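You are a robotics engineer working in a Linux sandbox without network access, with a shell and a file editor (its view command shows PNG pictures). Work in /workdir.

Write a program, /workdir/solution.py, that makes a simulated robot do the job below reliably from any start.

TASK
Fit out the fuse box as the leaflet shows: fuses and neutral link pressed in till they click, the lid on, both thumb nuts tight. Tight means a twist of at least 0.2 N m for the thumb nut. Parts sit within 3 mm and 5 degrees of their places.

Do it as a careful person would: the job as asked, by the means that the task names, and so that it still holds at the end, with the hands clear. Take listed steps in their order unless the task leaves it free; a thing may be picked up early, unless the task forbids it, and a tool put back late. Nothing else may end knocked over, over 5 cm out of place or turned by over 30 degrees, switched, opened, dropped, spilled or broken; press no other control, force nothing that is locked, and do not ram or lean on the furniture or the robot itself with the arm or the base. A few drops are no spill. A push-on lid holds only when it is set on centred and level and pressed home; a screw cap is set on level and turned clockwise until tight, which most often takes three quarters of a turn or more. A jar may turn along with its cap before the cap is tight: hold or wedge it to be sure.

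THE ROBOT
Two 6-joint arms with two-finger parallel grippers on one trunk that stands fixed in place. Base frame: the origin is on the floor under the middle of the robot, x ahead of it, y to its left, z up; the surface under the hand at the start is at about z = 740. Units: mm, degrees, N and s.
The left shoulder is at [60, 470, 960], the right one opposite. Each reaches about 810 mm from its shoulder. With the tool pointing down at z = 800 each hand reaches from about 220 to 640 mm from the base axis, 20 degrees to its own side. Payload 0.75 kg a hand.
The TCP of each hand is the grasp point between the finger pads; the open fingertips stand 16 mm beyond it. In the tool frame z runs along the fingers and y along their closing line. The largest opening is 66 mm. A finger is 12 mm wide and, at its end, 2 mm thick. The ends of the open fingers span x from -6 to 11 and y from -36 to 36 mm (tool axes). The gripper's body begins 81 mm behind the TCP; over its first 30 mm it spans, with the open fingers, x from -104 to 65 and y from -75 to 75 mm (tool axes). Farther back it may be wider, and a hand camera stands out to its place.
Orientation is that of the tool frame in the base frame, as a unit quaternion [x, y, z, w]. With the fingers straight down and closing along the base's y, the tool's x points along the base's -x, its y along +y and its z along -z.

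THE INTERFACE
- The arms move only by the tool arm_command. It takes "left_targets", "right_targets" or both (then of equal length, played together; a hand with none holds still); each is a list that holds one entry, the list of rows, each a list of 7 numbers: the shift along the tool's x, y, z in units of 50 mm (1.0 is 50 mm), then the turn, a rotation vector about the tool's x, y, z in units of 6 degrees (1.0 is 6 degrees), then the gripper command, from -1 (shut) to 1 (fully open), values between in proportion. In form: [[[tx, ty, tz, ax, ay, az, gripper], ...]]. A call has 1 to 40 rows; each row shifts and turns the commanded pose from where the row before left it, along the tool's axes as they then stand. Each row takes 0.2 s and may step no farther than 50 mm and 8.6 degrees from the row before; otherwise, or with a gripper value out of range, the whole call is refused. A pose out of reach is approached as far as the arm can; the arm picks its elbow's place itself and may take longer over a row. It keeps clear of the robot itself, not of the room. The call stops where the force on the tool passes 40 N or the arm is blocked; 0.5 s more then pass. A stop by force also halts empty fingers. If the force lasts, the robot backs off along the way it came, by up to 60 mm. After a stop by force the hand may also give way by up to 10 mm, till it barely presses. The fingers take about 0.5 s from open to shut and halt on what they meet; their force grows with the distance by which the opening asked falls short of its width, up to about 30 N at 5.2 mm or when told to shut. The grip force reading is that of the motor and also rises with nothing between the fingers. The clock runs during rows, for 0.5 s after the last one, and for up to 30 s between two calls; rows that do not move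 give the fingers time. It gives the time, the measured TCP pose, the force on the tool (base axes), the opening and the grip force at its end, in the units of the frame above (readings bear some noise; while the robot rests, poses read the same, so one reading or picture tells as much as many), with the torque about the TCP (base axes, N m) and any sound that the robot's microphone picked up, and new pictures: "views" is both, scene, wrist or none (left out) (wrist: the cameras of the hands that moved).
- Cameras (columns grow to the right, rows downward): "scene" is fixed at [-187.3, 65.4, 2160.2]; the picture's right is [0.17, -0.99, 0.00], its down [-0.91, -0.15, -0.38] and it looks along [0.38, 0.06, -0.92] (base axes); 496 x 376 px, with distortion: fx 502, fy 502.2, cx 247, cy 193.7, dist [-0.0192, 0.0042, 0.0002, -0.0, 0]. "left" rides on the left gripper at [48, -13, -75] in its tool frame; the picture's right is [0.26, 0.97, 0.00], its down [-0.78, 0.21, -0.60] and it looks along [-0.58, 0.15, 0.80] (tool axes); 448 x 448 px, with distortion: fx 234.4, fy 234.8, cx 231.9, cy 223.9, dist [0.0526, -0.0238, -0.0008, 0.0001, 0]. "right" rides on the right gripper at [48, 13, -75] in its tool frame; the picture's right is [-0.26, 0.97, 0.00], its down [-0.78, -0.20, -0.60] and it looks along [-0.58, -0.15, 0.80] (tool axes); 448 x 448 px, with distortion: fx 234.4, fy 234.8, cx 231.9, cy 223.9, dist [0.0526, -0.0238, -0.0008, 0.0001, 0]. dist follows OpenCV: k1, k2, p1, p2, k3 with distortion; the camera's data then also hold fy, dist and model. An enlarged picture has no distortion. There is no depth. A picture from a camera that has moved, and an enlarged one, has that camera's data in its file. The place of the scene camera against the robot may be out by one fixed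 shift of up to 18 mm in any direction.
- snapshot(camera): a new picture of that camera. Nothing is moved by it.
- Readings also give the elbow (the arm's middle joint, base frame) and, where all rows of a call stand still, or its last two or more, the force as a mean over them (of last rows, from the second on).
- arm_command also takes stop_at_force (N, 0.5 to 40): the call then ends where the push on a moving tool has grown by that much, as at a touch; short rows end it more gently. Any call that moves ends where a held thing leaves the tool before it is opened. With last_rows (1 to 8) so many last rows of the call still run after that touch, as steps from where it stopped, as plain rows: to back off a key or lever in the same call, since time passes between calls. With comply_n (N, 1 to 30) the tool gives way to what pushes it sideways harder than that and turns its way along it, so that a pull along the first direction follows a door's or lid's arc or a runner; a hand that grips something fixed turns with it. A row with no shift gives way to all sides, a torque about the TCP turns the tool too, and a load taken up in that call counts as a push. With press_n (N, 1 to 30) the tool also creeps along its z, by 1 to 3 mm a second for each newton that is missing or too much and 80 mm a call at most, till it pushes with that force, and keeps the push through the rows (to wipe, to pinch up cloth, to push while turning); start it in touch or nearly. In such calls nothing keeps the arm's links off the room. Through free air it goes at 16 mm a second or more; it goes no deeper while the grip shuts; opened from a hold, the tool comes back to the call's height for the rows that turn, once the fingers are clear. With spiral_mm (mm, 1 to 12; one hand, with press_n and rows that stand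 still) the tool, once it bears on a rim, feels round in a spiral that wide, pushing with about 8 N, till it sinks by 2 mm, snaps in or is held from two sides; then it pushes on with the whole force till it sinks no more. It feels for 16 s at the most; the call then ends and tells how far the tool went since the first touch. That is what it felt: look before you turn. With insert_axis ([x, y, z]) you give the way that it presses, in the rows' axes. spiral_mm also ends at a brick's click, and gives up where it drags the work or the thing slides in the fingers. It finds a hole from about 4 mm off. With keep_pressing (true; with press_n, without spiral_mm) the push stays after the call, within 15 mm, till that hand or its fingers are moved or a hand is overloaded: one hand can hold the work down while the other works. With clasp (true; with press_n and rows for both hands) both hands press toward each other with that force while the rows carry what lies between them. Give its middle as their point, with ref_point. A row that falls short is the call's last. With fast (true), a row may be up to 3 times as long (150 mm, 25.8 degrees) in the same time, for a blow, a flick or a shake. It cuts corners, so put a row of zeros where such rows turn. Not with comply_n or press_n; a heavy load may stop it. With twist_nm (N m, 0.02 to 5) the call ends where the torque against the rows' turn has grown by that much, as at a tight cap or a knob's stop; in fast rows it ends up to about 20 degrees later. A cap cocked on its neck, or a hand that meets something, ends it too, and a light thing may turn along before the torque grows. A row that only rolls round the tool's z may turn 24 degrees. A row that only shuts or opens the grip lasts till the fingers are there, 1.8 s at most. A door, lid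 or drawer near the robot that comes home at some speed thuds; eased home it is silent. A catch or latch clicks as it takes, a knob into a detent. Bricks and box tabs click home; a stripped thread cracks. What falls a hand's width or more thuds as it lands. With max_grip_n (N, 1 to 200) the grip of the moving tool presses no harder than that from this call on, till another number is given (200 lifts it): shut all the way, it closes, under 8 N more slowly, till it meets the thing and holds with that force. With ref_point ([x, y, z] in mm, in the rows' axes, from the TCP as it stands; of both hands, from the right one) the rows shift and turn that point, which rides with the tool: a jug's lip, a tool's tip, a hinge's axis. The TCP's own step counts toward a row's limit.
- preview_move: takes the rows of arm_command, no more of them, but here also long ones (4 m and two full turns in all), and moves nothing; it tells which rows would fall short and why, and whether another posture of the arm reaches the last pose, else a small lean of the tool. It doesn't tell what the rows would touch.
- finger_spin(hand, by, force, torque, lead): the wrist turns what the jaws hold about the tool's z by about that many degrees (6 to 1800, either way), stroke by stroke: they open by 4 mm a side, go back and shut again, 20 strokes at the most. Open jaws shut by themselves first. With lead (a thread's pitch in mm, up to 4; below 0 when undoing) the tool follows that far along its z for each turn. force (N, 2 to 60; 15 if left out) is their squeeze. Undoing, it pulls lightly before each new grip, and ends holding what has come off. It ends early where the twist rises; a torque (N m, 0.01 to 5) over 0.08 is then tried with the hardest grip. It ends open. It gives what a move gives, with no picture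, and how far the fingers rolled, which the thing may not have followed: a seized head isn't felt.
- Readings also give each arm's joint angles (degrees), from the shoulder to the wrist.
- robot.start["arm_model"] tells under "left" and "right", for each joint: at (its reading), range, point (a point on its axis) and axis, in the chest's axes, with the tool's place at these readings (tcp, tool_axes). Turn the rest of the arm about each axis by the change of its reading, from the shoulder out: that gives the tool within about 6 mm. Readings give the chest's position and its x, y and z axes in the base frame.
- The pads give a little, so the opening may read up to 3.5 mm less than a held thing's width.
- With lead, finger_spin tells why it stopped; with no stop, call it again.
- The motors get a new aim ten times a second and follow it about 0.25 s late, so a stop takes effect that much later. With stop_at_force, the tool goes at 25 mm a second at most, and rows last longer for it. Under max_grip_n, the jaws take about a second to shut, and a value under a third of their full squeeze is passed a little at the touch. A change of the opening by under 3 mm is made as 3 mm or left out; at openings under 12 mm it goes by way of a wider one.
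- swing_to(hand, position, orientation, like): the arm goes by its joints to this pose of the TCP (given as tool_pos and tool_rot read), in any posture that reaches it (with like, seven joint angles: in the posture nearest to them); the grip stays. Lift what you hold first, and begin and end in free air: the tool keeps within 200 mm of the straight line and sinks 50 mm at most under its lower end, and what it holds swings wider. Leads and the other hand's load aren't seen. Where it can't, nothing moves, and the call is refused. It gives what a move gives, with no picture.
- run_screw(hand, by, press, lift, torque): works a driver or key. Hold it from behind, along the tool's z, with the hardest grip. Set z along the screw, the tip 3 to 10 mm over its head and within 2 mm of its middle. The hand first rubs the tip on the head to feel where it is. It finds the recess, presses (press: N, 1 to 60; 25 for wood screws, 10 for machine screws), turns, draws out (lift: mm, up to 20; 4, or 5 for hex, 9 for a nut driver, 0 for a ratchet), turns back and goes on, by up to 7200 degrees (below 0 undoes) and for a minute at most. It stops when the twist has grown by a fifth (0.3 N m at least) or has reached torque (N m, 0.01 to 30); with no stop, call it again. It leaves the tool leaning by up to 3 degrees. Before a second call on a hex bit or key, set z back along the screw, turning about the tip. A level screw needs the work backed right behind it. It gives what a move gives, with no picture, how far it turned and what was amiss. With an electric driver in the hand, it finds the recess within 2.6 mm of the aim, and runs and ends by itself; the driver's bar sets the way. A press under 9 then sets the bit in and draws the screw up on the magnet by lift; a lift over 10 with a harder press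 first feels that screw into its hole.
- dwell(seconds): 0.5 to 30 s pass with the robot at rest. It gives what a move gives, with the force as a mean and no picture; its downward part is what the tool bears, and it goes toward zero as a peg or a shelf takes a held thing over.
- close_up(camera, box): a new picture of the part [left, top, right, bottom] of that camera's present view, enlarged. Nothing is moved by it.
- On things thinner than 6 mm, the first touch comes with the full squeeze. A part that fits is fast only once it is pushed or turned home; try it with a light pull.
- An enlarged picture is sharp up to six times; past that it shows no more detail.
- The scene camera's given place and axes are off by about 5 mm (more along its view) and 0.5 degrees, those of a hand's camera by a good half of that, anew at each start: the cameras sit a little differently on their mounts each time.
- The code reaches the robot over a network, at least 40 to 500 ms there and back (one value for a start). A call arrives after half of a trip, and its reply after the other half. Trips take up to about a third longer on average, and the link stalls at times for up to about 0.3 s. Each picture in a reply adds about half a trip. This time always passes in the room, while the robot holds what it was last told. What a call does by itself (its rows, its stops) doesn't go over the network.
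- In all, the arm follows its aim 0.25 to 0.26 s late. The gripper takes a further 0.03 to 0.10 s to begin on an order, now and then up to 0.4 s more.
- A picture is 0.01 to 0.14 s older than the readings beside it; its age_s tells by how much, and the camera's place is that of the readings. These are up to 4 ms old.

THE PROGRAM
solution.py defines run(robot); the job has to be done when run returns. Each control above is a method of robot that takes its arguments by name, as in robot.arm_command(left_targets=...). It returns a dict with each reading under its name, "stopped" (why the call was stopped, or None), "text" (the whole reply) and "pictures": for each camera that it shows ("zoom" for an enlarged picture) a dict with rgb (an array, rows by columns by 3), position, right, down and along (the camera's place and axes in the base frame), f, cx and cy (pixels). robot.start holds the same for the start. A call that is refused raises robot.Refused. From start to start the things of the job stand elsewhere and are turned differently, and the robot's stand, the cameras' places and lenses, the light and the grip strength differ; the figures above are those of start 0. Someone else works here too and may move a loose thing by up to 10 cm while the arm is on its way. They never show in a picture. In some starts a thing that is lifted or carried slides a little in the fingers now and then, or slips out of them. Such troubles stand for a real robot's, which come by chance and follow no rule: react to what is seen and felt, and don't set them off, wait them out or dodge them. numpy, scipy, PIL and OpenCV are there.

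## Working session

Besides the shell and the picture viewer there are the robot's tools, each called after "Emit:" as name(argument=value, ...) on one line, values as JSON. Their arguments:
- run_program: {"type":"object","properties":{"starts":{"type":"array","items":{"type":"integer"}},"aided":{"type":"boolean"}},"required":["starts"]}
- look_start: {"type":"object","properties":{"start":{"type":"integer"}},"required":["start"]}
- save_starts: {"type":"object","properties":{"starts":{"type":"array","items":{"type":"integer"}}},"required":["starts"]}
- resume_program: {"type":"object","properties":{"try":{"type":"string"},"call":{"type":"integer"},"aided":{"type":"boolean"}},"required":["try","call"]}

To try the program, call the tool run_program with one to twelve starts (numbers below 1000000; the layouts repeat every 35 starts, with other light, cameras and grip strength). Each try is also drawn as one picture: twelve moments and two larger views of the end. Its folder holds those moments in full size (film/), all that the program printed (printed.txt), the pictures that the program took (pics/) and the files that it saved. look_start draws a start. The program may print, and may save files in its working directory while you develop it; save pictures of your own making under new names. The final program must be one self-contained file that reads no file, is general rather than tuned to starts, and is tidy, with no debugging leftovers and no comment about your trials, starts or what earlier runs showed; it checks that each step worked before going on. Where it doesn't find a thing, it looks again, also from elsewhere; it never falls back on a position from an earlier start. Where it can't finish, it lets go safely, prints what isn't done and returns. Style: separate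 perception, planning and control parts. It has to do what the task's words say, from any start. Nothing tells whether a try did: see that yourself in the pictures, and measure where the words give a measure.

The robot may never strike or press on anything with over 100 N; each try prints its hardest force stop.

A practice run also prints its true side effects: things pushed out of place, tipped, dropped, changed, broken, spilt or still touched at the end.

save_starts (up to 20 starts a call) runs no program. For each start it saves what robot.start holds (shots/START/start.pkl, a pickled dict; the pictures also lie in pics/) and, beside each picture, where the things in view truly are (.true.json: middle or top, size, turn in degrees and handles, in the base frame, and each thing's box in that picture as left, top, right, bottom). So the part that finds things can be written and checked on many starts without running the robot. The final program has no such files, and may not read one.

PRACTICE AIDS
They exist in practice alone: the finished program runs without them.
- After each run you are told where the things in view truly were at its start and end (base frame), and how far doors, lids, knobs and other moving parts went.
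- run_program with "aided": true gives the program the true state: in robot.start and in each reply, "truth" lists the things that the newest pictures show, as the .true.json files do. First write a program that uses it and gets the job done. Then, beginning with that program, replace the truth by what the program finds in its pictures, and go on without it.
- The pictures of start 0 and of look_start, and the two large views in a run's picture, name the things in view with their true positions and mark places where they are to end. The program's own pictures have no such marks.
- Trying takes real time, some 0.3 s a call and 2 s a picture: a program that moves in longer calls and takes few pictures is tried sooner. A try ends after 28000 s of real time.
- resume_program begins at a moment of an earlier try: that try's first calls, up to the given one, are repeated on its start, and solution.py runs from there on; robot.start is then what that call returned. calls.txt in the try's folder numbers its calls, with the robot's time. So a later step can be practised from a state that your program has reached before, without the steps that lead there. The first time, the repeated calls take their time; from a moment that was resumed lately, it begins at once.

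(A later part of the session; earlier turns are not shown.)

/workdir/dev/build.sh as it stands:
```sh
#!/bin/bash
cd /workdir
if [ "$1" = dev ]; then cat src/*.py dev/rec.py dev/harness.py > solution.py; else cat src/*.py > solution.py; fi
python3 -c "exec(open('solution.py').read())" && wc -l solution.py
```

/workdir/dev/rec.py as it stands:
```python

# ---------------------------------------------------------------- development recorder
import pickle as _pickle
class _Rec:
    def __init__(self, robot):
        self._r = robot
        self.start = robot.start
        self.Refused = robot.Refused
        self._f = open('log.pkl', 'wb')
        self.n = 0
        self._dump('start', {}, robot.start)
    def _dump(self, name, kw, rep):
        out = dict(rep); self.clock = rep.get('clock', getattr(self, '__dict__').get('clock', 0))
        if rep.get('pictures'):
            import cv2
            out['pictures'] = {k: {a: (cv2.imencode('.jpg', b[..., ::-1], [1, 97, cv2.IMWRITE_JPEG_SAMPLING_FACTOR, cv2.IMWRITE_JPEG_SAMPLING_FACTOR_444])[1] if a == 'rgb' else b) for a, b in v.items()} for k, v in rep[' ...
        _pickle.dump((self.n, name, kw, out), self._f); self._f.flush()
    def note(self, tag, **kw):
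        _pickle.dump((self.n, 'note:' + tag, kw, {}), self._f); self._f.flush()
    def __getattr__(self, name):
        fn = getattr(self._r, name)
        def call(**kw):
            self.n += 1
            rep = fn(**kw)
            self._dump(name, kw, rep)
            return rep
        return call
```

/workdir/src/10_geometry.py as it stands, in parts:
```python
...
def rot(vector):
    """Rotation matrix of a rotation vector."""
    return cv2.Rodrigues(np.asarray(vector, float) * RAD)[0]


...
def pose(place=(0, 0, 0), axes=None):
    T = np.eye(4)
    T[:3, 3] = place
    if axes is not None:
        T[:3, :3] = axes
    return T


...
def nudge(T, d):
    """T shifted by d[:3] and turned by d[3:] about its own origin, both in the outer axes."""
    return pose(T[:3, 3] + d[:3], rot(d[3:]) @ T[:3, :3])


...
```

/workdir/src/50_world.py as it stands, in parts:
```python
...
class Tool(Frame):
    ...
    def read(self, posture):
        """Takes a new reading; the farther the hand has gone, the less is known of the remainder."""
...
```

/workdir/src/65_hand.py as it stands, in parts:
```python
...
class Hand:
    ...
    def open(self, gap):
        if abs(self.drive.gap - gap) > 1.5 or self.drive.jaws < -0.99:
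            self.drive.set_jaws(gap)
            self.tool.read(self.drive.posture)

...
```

```bash
cd /workdir; cat runs/009_start0/dev.txt | cut -c1-170 | head -90; ls runs/009_start0; cat runs/009_start0/calls.txt | tail -8 | cut -c1-200; python3 - <<'E'
s=open('/workdir/src/10_geometry.py').read()
s=s.replace('''    return pose(T[:3, 3] + d[:3], rot(d[3:]) @ T[:3, :3])
''','''    moved = np.array(T, float)
    moved[..., :3, :3] = rot(d[3:]) @ moved[..., :3, :3]
    moved[..., :3, 3] += d[:3]
    return moved
''')
open('/workdir/src/10_geometry.py','w').write(s)
E
dev/build.sh dev
```

```text
   0     0s   survey
   0     0s   park left
   2     8s     l rows 27 at [ 217.7  761.2 1099.7] miss [-2.3  1.2 -0.3 -0.1  0.5  0. ] F [-0.8  1.3 -1.3] gap 66.0  
   2     8s   park right
   4    17s     r rows 25 at [ 219.1 -758.9 1099.6] miss [-0.9  1.1 -0.4  0.1 -0.1 -0. ] F [-2.1  4.4 -4.6] gap 66.0  
  11    40s   calibrate right
  11    40s   park left
  13    62s     r rows 33 at [463.1 -16.6 925.9] miss [-0.3  1.2 -0.6 -0.1  0.1  0.2] F [ 0.6  0.2 -2.4] gap 51.1  
  14    64s       see  fingers            sup 0.83 n 282 d [-0.  -2.1  3.7 -0.3 -0.2  0.3]
  14    64s       see  rack#1             sup 0.57 n 822 d [ 24.3 -12.9  -3.   -1.1  -1.5  -0.6]
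  14    64s       see  fuse box#2         sup 0.67 n 348 d [ 0.3  2.9 -2.9  0.1  0.6  0.2]
  14    65s       see  neutral link#6     sup 0.66 n 239 d [-1.8  0.8  0.  -0.1 -0.1 -1.8]
  14    65s       see  thumb nut#7        sup 0.78 n 125 d [ 1.6 -2.  -1.6  0.2  0.   0.1]
  14    65s       see  thumb nut#8        sup 0.76 n 125 d [ 1.2 -3.1 -1.5  0.2 -0.   0.4]
  14    65s       see  fuse#9             sup 0.72 n 302 d [ 0.   0.1 -0.2  0.1  0.  -0.1]
  14    65s       see  fuse#10            sup 0.64 n 649 d [ 0.4  0.9 -3.8 -0.5 -0.6  0.1]
  14    66s       see  fuse#11            sup 0.63 n 452 d [ 1.   0.8 -1.7 -0.  -0.7 -0.2]
  14    66s       see  partition#15       sup 0.68 n 327 d [-0.   1.1 -0.9  4.  -0.1  0.7]
  14    66s       see  partition#16       sup 0.67 n 264 d [ 0.7  0.9 -0.1  2.6 -0.   0. ]
  14    66s       see  partition#17       sup 0.54 n 328 d [-1.1  0.2  0.3 -2.5 -0.1 -0.1]
  17    82s     r rows 44 at [448.8 -30.3 918.8] miss [ 1.8  0.1 -0.3  0.  -0.3 -0.2] F [3.5 3.3 1. ] gap 36.1  
  18    83s       see  fingers            sup 0.59 n 283 d [-0.  -0.3  0.7  0.  -0.   0.1]
  18    83s       see  rack#1             sup 0.58 n 369 d [ 1.7  4.8  6.2  1.2 -1.   0.3]
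  18    83s       see  fuse box#2         sup 0.54 n 501 d [-1.   0.1  0.9  0.  -0.   0.2]
  18    84s       see  lid#5              sup 0.02 n  12 d [-0.   0.   0.   0.   0.  -0.1]
  18    84s       see  thumb nut#7        sup 0.84 n 118 d [ 0.6  0.2 -0.2 -0.1 -0.1  0.3]
  18    84s       see  fuse#9             sup 0.67 n 334 d [-0.2 -0.2 -1.1  0.1  0.2  0.3]
  18    84s       see  fuse#10            sup 0.61 n 603 d [-0.2 -0.2 -1.  -0.1 -0.   0.1]
  18    84s       see  fuse#11            sup 0.65 n 581 d [ 0.   0.1 -0.6  0.2  0.  -0.3]
  18    84s       see  narrow grommet#13  sup 0.72 n 247 d [ 1.   1.3 -0.7 -0.1  0.   5.6]
  18    84s       see  narrow grommet#14  sup 0.75 n 330 d [-1.3  1.5 -0.9 -0.2  0.   2.4]
  18    84s       see  partition#15       sup 0.74 n 229 d [ 0.7  1.4 -1.1  0.3 -0.6 -0.6]
  18    84s       see  partition#16       sup 0.75 n 329 d [-0.4  0.3  0.1  0.2  0.1 -0.3]
  18    84s       see  partition#17       sup 0.74 n 252 d [ 0.6  0.2  0.1  0.2 -0.  -0.4]
  18    84s   calibrate left
  18    84s   park right
  20    98s     r rows 43 at [ 222.2 -759.4 1101.1] miss [ 2.1  0.6  0.9 -0.  -0.   0.4] F [-0.2 -1.  -0.1] gap 36.1  
  22   106s     l rows 22 at [418.  246.2 972.1] miss [-1.8 -0.7 -1.2 -0.1  0.1 -0.2] F [-2.   1.2 -2.4] gap 51.1  
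  23   107s       see  fingers            sup 0.77 n 282 d [ 2.6 -3.1 -1.5  0.2 -0.2 -0.3]
  23   108s       see  fuse box#2         sup 0.68 n 900 d [18.9 -1.6 -3.4  1.2 -2.4 -0.3]
  23   108s       see  rack#1             sup 0.48 n  50 d [-0.9  1.5 -4.8  0.8  0.1 -0.1]
  23   108s       see  green cover#3      sup 0.75 n 648 d [ 1.1 -1.8  0.8 -0.1  0.5  0.2]
  23   108s       see  lid#5              sup 0.40 n 171 d [ 3.4  0.6  1.   0.1 -0.2 10.1]
  23   108s       see  fuse#9             sup 0.50 n 235 d [ 0.8  0.4 -2.1  0.  -0.1 -0.1]
  23   109s       see  fuse#10            sup 0.71 n 641 d [ 0.2  0.2 -2.7  0.2 -0.1 -0.3]
  23   109s       see  fuse#11            sup 0.70 n  72 d [ 0.8 -0.4  0.2 -0.   0.  -0. ]
  23   109s       see  wide grommet#12    sup 0.86 n 124 d [-0.2  0.2 -0.7  0.1 -0.1 -0. ]
  23   109s       see  narrow grommet#13  sup 0.77 n  49 d [-0.4 -0.6 -0.4 -0.   0.  -1.6]
  23   109s       see  partition#15       sup 0.84 n 132 d [ 0.5 -0.6  0.9  0.1 -0.1  0.4]
  23   109s       see  partition#16       sup 0.88 n  75 d [-0.5 -0.5  0.3 -0.  -0.1  0.2]
  25   118s     l rows 18 at [425.  261.8 973.1] miss [-0.5 -0.4 -0.2 -0.   0.1  0.1] F [ 0.1 -0.4 -1.1] gap 36.1  
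  26   119s       see  fingers            sup 0.71 n 282 d [ 0.1 -0.1  0.8 -0.   0.1 -0.1]
  26   120s       see  fuse box#2         sup 0.69 n 900 d [-1.1 -1.6  0.8  0.1 -0.1 -0. ]
  26   120s       see  lid#5              sup 0.17 n 684 d [-3.8  5.3  7.2  0.6 -0.3  0.7]
  26   121s       see  fuse#10            sup 0.41 n 183 d [ 1.   0.8 -1.6  0.  -0.2 -0.2]
  26   121s       see  wide grommet#12    sup 0.89 n 283 d [-0.6  0.  -0.9  0.1 -0.1  0. ]
  26   121s       see  narrow grommet#14  sup 0.85 n 304 d [ 0.5  0.2 -0.7 -0.1 -0.1  0.1]
  29   135s     l rows 39 at [403.7 256.7 972.7] miss [ 0.7 -1.4 -0.6 -0.2  0.1  0.1] F [ 3.7 -2.4  0.4] gap 20.9  
  30   136s       see  fingers            sup 0.69 n 283 d [-0.1  0.3  0.9 -0.3 -0.6  0.1]
  30   137s       see  fuse box#2         sup 0.71 n 900 d [ 1.6 -0.4  1.2  0.2 -0.2  0.1]
  30   137s       see  green cover#3      sup 0.78 n 495 d [-0.3 -0.3  0.5 -0.1  0.2  0.1]
  30   137s       see  yellow cover#4     sup 0.83 n 253 d [ 1.5  1.5 -3.4  0.1 -0.1  0.4]
  30   137s       see  neutral link#6     sup 0.77 n 388 d [ 0.7 -0.4 -2.1  0.4 -0.3  0.2]
  30   137s       see  fuse#10            sup 0.70 n 603 d [-0.2  0.3 -0.3 -0.2  0.1 -0.1]
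  30   137s       see  fuse#11            sup 0.65 n 596 d [-0.   0.3 -0.3  0.   0.2 -0. ]
  30   137s       see  wide grommet#12    sup 0.66 n  38 d [-0.4  0.5  0.1 -0.   0.   0.1]
  30   137s       see  narrow grommet#13  sup 0.66 n  57 d [ 0.1  0.1 -0.  -0.   0.  -1.6]
  31   141s TAKE left narrow grommet#14 [233.  114.4 752.7] width 17.9 lean 0 q [ 65.3  30.1 108.2  -2.6  40.2  -9.7]
  31   141s   park right
  32   142s Traceback (most recent call last):
  File "solution.py", line 1932, in run
    job.work()
    ~~~~~~~~^^
  File "solution.py", line 1826, in work
    self.fill(seat)
    ~~~~~~~~~^^^^^^
  File "solution.py", line 1803, in fill
    self.carry(seat, thing, move)
    ~~~~~~~~~~^^^^^^^^^^^^^^^^^^^
  File "solution.py", line 1809, in carry
    self.take(hand, thing, move.grip)
    ~~~~~~~~~^^^^^^^^^^^^^^^^^^^^^^^^
  File "solution.py", line 1891, in w
    r = fn(*a, **k)
  File "solution.py", line 1673, in take
    self.travel(hand, self.clear_above(hand, shift(z=25) @ thing.pose @ grip.pose @ shift(z=-55), terrain), terrain)
                      ~~~~~~~~~~~~~~~~^^^^^^^^^^^^^^^^^^^^^^^^^^^^^^^^^^^^^^^^^^^^^^^^^^^^^^^^^^^^^^^^^^^^
  File "solution.py", line 1593, in clear_above
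    poses = poses[np.isfinite(hand.tool.reading_for(poses)[:, 2])]
                              ~~~~~~~~~~~~~~~~~~~~~^^^^^^^
calls.txt
ck_31_107.6.pkl
dev.txt
film
film.png
log.pkl
pics
printed.txt
solution.py
25 89.8 s arm_command
26 90.3 s snapshot
27 93.7 s arm_command
28 102.7 s arm_command
29 103.9 s arm_command
30 104.4 s snapshot
31 107.6 s dwell
32 109.3 s arm_command
1938 solution.py
```

```bash
cd /workdir && wc -l src/*.py dev/*.py
```

```text
   168 src/10_geometry.py
   123 src/20_shapes.py
   123 src/25_kinds.py
   246 src/30_vision.py
   138 src/35_plan_view.py
    79 src/40_kinematics.py
   213 src/50_world.py
   275 src/55_planner.py
   103 src/60_drive.py
    99 src/65_hand.py
   267 src/70_job.py
    35 dev/a1.py
    18 dev/a2.py
    24 dev/armfit0.py
    42 dev/armfit1.py
    18 dev/armfit2.py
    26 dev/base0.py
    68 dev/core.py
    21 dev/e1.py
    47 dev/e2.py
    57 dev/e3.py
    42 dev/e4.py
    30 dev/e5.py
    50 dev/fitbox.py
    13 dev/fitbox2.py
    11 dev/fitbox3.py
    24 dev/fitfinger.py
    34 dev/fitfinger2.py
    45 dev/fitlid.py
    59 dev/fitparts.py
    25 dev/fitparts2.py
    77 dev/harness.py
    28 dev/kin0.py
    23 dev/lag1.py
    14 dev/logs.py
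    42 dev/m1.py
    25 dev/m2.py
    27 dev/rec.py
    10 dev/t1.py
    52 dev/t10.py
    10 dev/t11.py
    18 dev/t2.py
    26 dev/t3.py
     8 dev/t4.py
    10 dev/t5.py
    15 dev/t6.py
    20 dev/t7.py
    16 dev/t8.py
     7 dev/t9.py
  2951 total
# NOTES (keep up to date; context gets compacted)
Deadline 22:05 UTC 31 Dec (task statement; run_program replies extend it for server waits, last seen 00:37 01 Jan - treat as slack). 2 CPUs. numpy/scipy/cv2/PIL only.
```

```bash
cd /workdir && cat src/10_geometry.py src/20_shapes.py
```

```text
import itertools

import cv2
import numpy as np
from scipy.linalg import block_diag
from scipy.optimize import linear_sum_assignment
from scipy.spatial import ConvexHull
from scipy.spatial.transform import Rotation


# =====================================================================================
# Geometry. Lengths in mm, angles in degrees; a pose is a 4 x 4 matrix.
# =====================================================================================

RAD = np.pi / 180
EX, EY, EZ = np.eye(3)
TABLE_Z = 740.0


def unit(v):
    v = np.asarray(v, float)
    return v / np.maximum(np.linalg.norm(v, axis=-1, keepdims=True), 1e-12)


def rot(vector):
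    """Rotation matrix of a rotation vector."""
    return cv2.Rodrigues(np.asarray(vector, float) * RAD)[0]


def rotvec(matrix):
    return Rotation.from_matrix(matrix).as_rotvec(degrees=True)


def pose(place=(0, 0, 0), axes=None):
    T = np.eye(4)
    T[:3, 3] = place
    if axes is not None:
        T[:3, :3] = axes
    return T


def turn(x=0.0, y=0.0, z=0.0):
    return pose(axes=rot((x, y, z)))


def shift(x=0.0, y=0.0, z=0.0):
    return pose((x, y, z))


def inv(T):
    return pose(-T[:3, :3].T @ T[:3, 3], T[:3, :3].T)


def apply(T, points):
    return np.asarray(points, float) @ T[:3, :3].T + T[:3, 3]


def nudge(T, d):
    """T shifted by d[:3] and turned by d[3:] about its own origin, both in the outer axes."""
    moved = np.array(T, float)
    moved[..., :3, :3] = rot(d[3:]) @ moved[..., :3, :3]
    moved[..., :3, 3] += d[:3]
    return moved


def between(A, B):
    """The nudge that takes pose A to pose B."""
    return np.r_[B[:3, 3] - A[:3, 3], rotvec(B[:3, :3] @ A[:3, :3].T)]


def skew(v):
    return np.array([[0, -v[2], v[1]], [v[2], 0, -v[0]], [-v[1], v[0], 0]])


def reframe(R):
    """Maps a nudge into other axes."""
    return np.kron(np.eye(2), R)


def lever(arm):
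    """Maps a nudge of a body to the nudge of a point that rides on it at the end of arm."""
    M = np.eye(6)
    M[:3, 3:] = -skew(arm) * RAD
    return M


def spread(*sigmas):
    """Covariance of a nudge from six standard deviations, or from one for shifts and one for turns."""
    return np.diag(np.square(np.repeat(sigmas, 6 // len(sigmas))).astype(float))


def angle(u, v):
    return np.degrees(np.arccos(np.clip(unit(u) @ unit(v), -1, 1)))


def heading(T):
    return np.degrees(np.arctan2(T[1, 0], T[0, 0]))


class Solid:
    """A convex body of one colour. Its edges are rows of (start, end, normal, other normal)."""

    def __init__(self, points, colour, weight=1.0):
        points = np.asarray(points, float)
        hull = ConvexHull(points)
        self.colour, self.weight = np.array(colour, float), weight
        self.points = points[hull.vertices]
        planes = hull.equations
        same = np.abs(planes[:, None] - planes[None]).max(axis=2) < 1e-4
        self.planes = planes[np.unique(same.argmax(axis=1))]
        self.edges = np.array([
            [*points[np.intersect1d(hull.simplices[a], hull.simplices[b])], planes[a, :3], planes[b, :3]]
            for a, near in enumerate(hull.neighbors) for b in near if a < b and not same[a, b]])

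    def distance(self, points):
        """At least how far points lie outside; below zero inside."""
        return (points @ self.planes[:, :3].T + self.planes[:, 3]).max(axis=-1)

    def skin(self, pitch):
        """The corners, and points about a pitch apart all over the surface."""
        points = [self.points]
        for a, b, c in self.points[ConvexHull(self.points).simplices]:
            count = int(3 * max(map(np.linalg.norm, (b - a, c - a, c - b))) / pitch) + 1
            u, v = np.array([(i, j) for i in range(count + 1) for j in range(count + 1 - i)]).T[..., None] / count
            points.append(a + u * (b - a) + v * (c - a))
        points = np.vstack(points)
        first = np.unique(np.round(points / pitch), axis=0, return_index=True)[1]
        return points[np.union1d(first, np.arange(len(self.points)))]


def block(x, y, z, colour, weight=1.0):
    """A cuboid; each extent is a pair of bounds or a half width."""
    bounds = [(-v, v) if np.isscalar(v) else v for v in (x, y, z)]
    return Solid(list(itertools.product(*bounds)), colour, weight)


def prism(outline, z, colour, weight=1.0):
    return Solid([(x, y, h) for x, y in outline for h in z], colour, weight)


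def ring(x, y, radius, sides=20, phase=0.0):
    a = np.arange(sides) * 2 * np.pi / sides + phase * RAD
    return np.c_[x + radius * np.cos(a), y + radius * np.sin(a)]


def lathe(x, y, profile, colour, weight=1.0, sides=20):
    """An upright round body from (height, radius) pairs."""
    return Solid([(*p, z) for z, radius in profile for p in ring(x, y, radius, sides)], colour, weight)


class Shape:
    """A rigid set of solids, with points sampled along their edges."""

    def __init__(self, solids, pitch=2.0):
        self.solids = solids
        self.points = np.vstack([s.points for s in solids])
        self.low, self.high = self.points.min(axis=0), self.points.max(axis=0)
        self.centre = (self.low + self.high) / 2
        self.radius = np.linalg.norm(self.high - self.low) / 2
        rows = []
        for solid in solids:
            for start, end, first, second in solid.edges if solid.weight else ():
                count = max(1, int(np.linalg.norm(end - start) / pitch))
                rows += [np.r_[start + (end - start) * (k + 0.5) / count, unit(end - start), first, second,
                               solid.weight] for k in range(count)]
        rows = np.reshape(rows, (-1, 13))
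        self.sample, self.tangent, self.first, self.second = np.split(rows[:, :12], 4, axis=1)
        self.weight = rows[:, 12]


# =====================================================================================
# What the things look like. In the box's frame x points to the wall with the two narrow
# notches, y toward L1 and z up from the table. A part's origin is under its middle.
# =====================================================================================

GREY, FLOOR, CERAMIC = (140, 141, 136), (125, 122, 114), (200, 197, 186)
BRASS, COPPER, STEEL = (215, 185, 80), (185, 110, 55), (190, 190, 190)
WHITE, METAL, BLUE, BLACK = (205, 203, 195), (155, 155, 155), (40, 85, 175), (38, 38, 40)
RED, YELLOW, GREEN, ORANGE = (165, 30, 32), (195, 175, 35), (45, 150, 60), (190, 105, 20)
WOOD, SMOKE, FINGER = (110, 75, 35), (150, 162, 168), (45, 45, 47)

SIGNS = (-1, 1)
WAYS = (72.0, 24.0, -24.0, -72.0)
GUIDES = (48.0, 0.0, -48.0)
POSTS = ((80.0, 90.0), (-80.0, -90.0))
WALL_TOP, LID_HEIGHT, STUD_TOP = 35.5, 52.5, 97.3
RACK_SLOTS = (45.0, 0.0, -45.0)


def span(sign, low, high):
    return sorted((sign * low, sign * high))


def bar(x, section, colour, weight=1.0):
    """A body along x from its cross-section, given as (y, z) pairs."""
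    return Solid([(end, y, z) for end in x for y, z in section], colour, weight)


def box_shape():
    solids = [block(91.1, 102.1, (0, 6), FLOOR, 0)]
    for s in SIGNS:
        solids += [block(95, span(s, 102.1, 106), (0, WALL_TOP), GREY),
                   block(span(s, 91.1, 95), 102.1, (0, 10), GREY),
                   block((-95, -91.1), span(s, 22.6, 102.1), (10, WALL_TOP), GREY)]
        solids += [block((x - 10.7, x + 10.7), span(s, 106, 123.3), (0, 4.5), GREY, 0.4) for x in (-60, 60)]
    solids += [block((91.1, 95), y, (10, WALL_TOP), GREY) for y in ((-102.1, -48.7), (-19.3, 15.3), (44.7, 102.1))]
    for y in WAYS:
        solids.append(block(41.8, (y - 14.8, y + 14.8), (6, 15.2), CERAMIC))
        for s in SIGNS:
            solids += [block(span(s, 49.2, 66.8), (y - 7.8, y + 7.8), (6, 29.7), BRASS),
                       prism(ring(s * 58, y, 4.3, 6, 30), (29.7, 29.9), (115, 100, 85)),
                       block(span(s, 38.9, 49.2), (y - 5.8, y + 5.8), (15.2, 18.5), COPPER)]
            jaw = ((3.4, 15.2), (6.4, 15.2), (6.4, 42.6), (5.5, 42.6), (3.4, 38.9))
            solids += [bar(span(s, 29.65, 38.9), [(y + t * a, z) for a, z in jaw], COPPER) for t in SIGNS]
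    for y, s in itertools.product(GUIDES, SIGNS):
        cheek = ((1.9, 6), (4.95, 6), (4.95, 27.9), (1.9, 24.2))
        solids += [bar(span(s, 35.1, 44.55), [(y + t * a, z) for a, z in cheek], GREY, 0.5) for t in SIGNS]
        solids.append(block(span(s, 44.55, 46.8), (y - 4.95, y + 4.95), (6, 27.9), GREY, 0.5))
        if y:
            solids += [lathe(s * 58, y, ((6, 5.5), (29.9, 5.5)), (150, 151, 147), 0.4),
                       lathe(s * 58, y, ((29.9, 3.05), (40.9, 3.05), (43.1, 1.75)), (165, 166, 162), 0.4, 14)]
    for x, y in POSTS:
        solids += [lathe(x, y, ((6, 6.6), (84.7, 6.6)), (150, 151, 147)),
                   lathe(x, y, ((84.7, 2.7), (94.5, 2.7), (STUD_TOP, 2.0)), STEEL, 0.6, 14)]
    return Shape(solids, 2.5)


def blades(start):
    section = [(t * y, z) for t in SIGNS for y, z in ((3, 23.9), (3, 11), (2, 8.9))]
    return [bar(span(s, start, 39), section, WHITE) for s in SIGNS]


def fuse_shape():
    solids = [block(23.4, 14.1, (0.2, 39.8), WHITE), *blades(27.9)]
    for s in SIGNS:
        solids += [block(span(s, 23.4, 27.9), 14.5, (0, 39.8), METAL),
                   block(span(s, 24.7, 26.5), 7, (39.8, 47.8), METAL, 0.6)]
    return Shape(solids, 1.2)


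def link_shape():
    return Shape([block(27.2, 10.8, (0.3, 25.7), BLUE), block(21.8, 6.8, (25.7, 47.7), BLUE), *blades(27.2)], 1.2)


def grommet_shape(half):
    flange = ((8.95, 0), (8.95, 25.5), (3.55, 25.5), (2.6, 23), (2.6, 2.5), (3.55, 0))
    solids = [bar((-half, half), [(s * y, z) for y, z in flange], BLACK) for s in SIGNS]
    return Shape([*solids, block(half - 5, 2.55, (0, 25.5), BLACK)], 1.0)


def cover_shape(colour):
    holes = [lathe(x, 0, ((7, 3.5), (7.1, 3.5)), (50, 50, 35), 1.0, 14) for x in (-48, 48)]
    return Shape([block(82, 10, (0, 7), colour), block(21.7, 5.7, (7, 23.8), colour, 0.6), *holes], 1.2)


def nut_shape():
    return Shape([lathe(0, 0, ((7.7, 13.5), (20, 13.5)), RED, 1.0, 28), lathe(0, 0, ((0, 7), (7.7, 7)), RED, 0.3),
                  lathe(0, 0, ((20, 3.1), (20.1, 3.1)), (45, 15, 15), 1.0, 14)], 1.2)


def lid_shape():
    top = LID_HEIGHT
    solids = [block(94.6, 105.6, (0, top), SMOKE, 0.5), block(6.8, 34.2, (top, 75.6), WHITE)]
    for radius, lift, colour in ((24.1, 0.1, (65, 65, 60)), (18.8, 0.2, (215, 195, 45))):
        corners = [(radius, 0), (-radius / 2, 0.81 * radius), (-radius / 2, -0.81 * radius)]
        solids.append(prism(np.array(corners) - (50.9, 0), (top, top + lift), colour, 2.0))
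    for x, y in POSTS:
        solids += [lathe(x, y, ((top, 7.5), (top + 0.1, 7.5)), (200, 202, 200), 1.5),
                   lathe(x, y, ((top, 4.5), (top + 0.2, 4.5)), (120, 130, 140), 2.0, 16)]
    return Shape(solids, 1.6)


def rack_shape():
    rails = [block(33.7, span(s, 2, 8.9) + np.array(y), (6, 21.8), (100, 65, 28)) for y in RACK_SLOTS for s in SIGNS]
    return Shape([block(33.7, 61.8, (0, 6), WOOD), *rails], 2.0)


def finger_shape(gap):
    """Both fingers in the tool's frame. Only their fronts are true enough to be fitted."""
    sections = ((16, -0.45, 9.5, -0.4, 0.5), (-25, -14.8, 17.7, 3.4, 18.5), (-38, -20, 21, 4.5, 24),
                (-52, -25, 30, 6, 26), (-66, -25, 28, 7, 25))
    solids = [Solid([(x, s * (gap / 2 + y), z) for z, x0, x1, y0, y1 in part for x in (x0, x1) for y in (y0, y1)],
                    FINGER, weight)
              for s in SIGNS for part, weight in ((sections[:2], 1), (sections[1:3], 0), (sections[2:], 0))]
    shape = Shape(solids, 1.0)
    shape.weight = np.where(shape.sample[:, 2] > -23, shape.weight, 1e-6)
    return shape


def leaflet_shape():
    return Shape([Solid([(x + t, y, z) for x, z in ((0, 0), (134, 265)) for t in (0, 3) for y in (-210, 210)], WHITE)], 4.0)
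```

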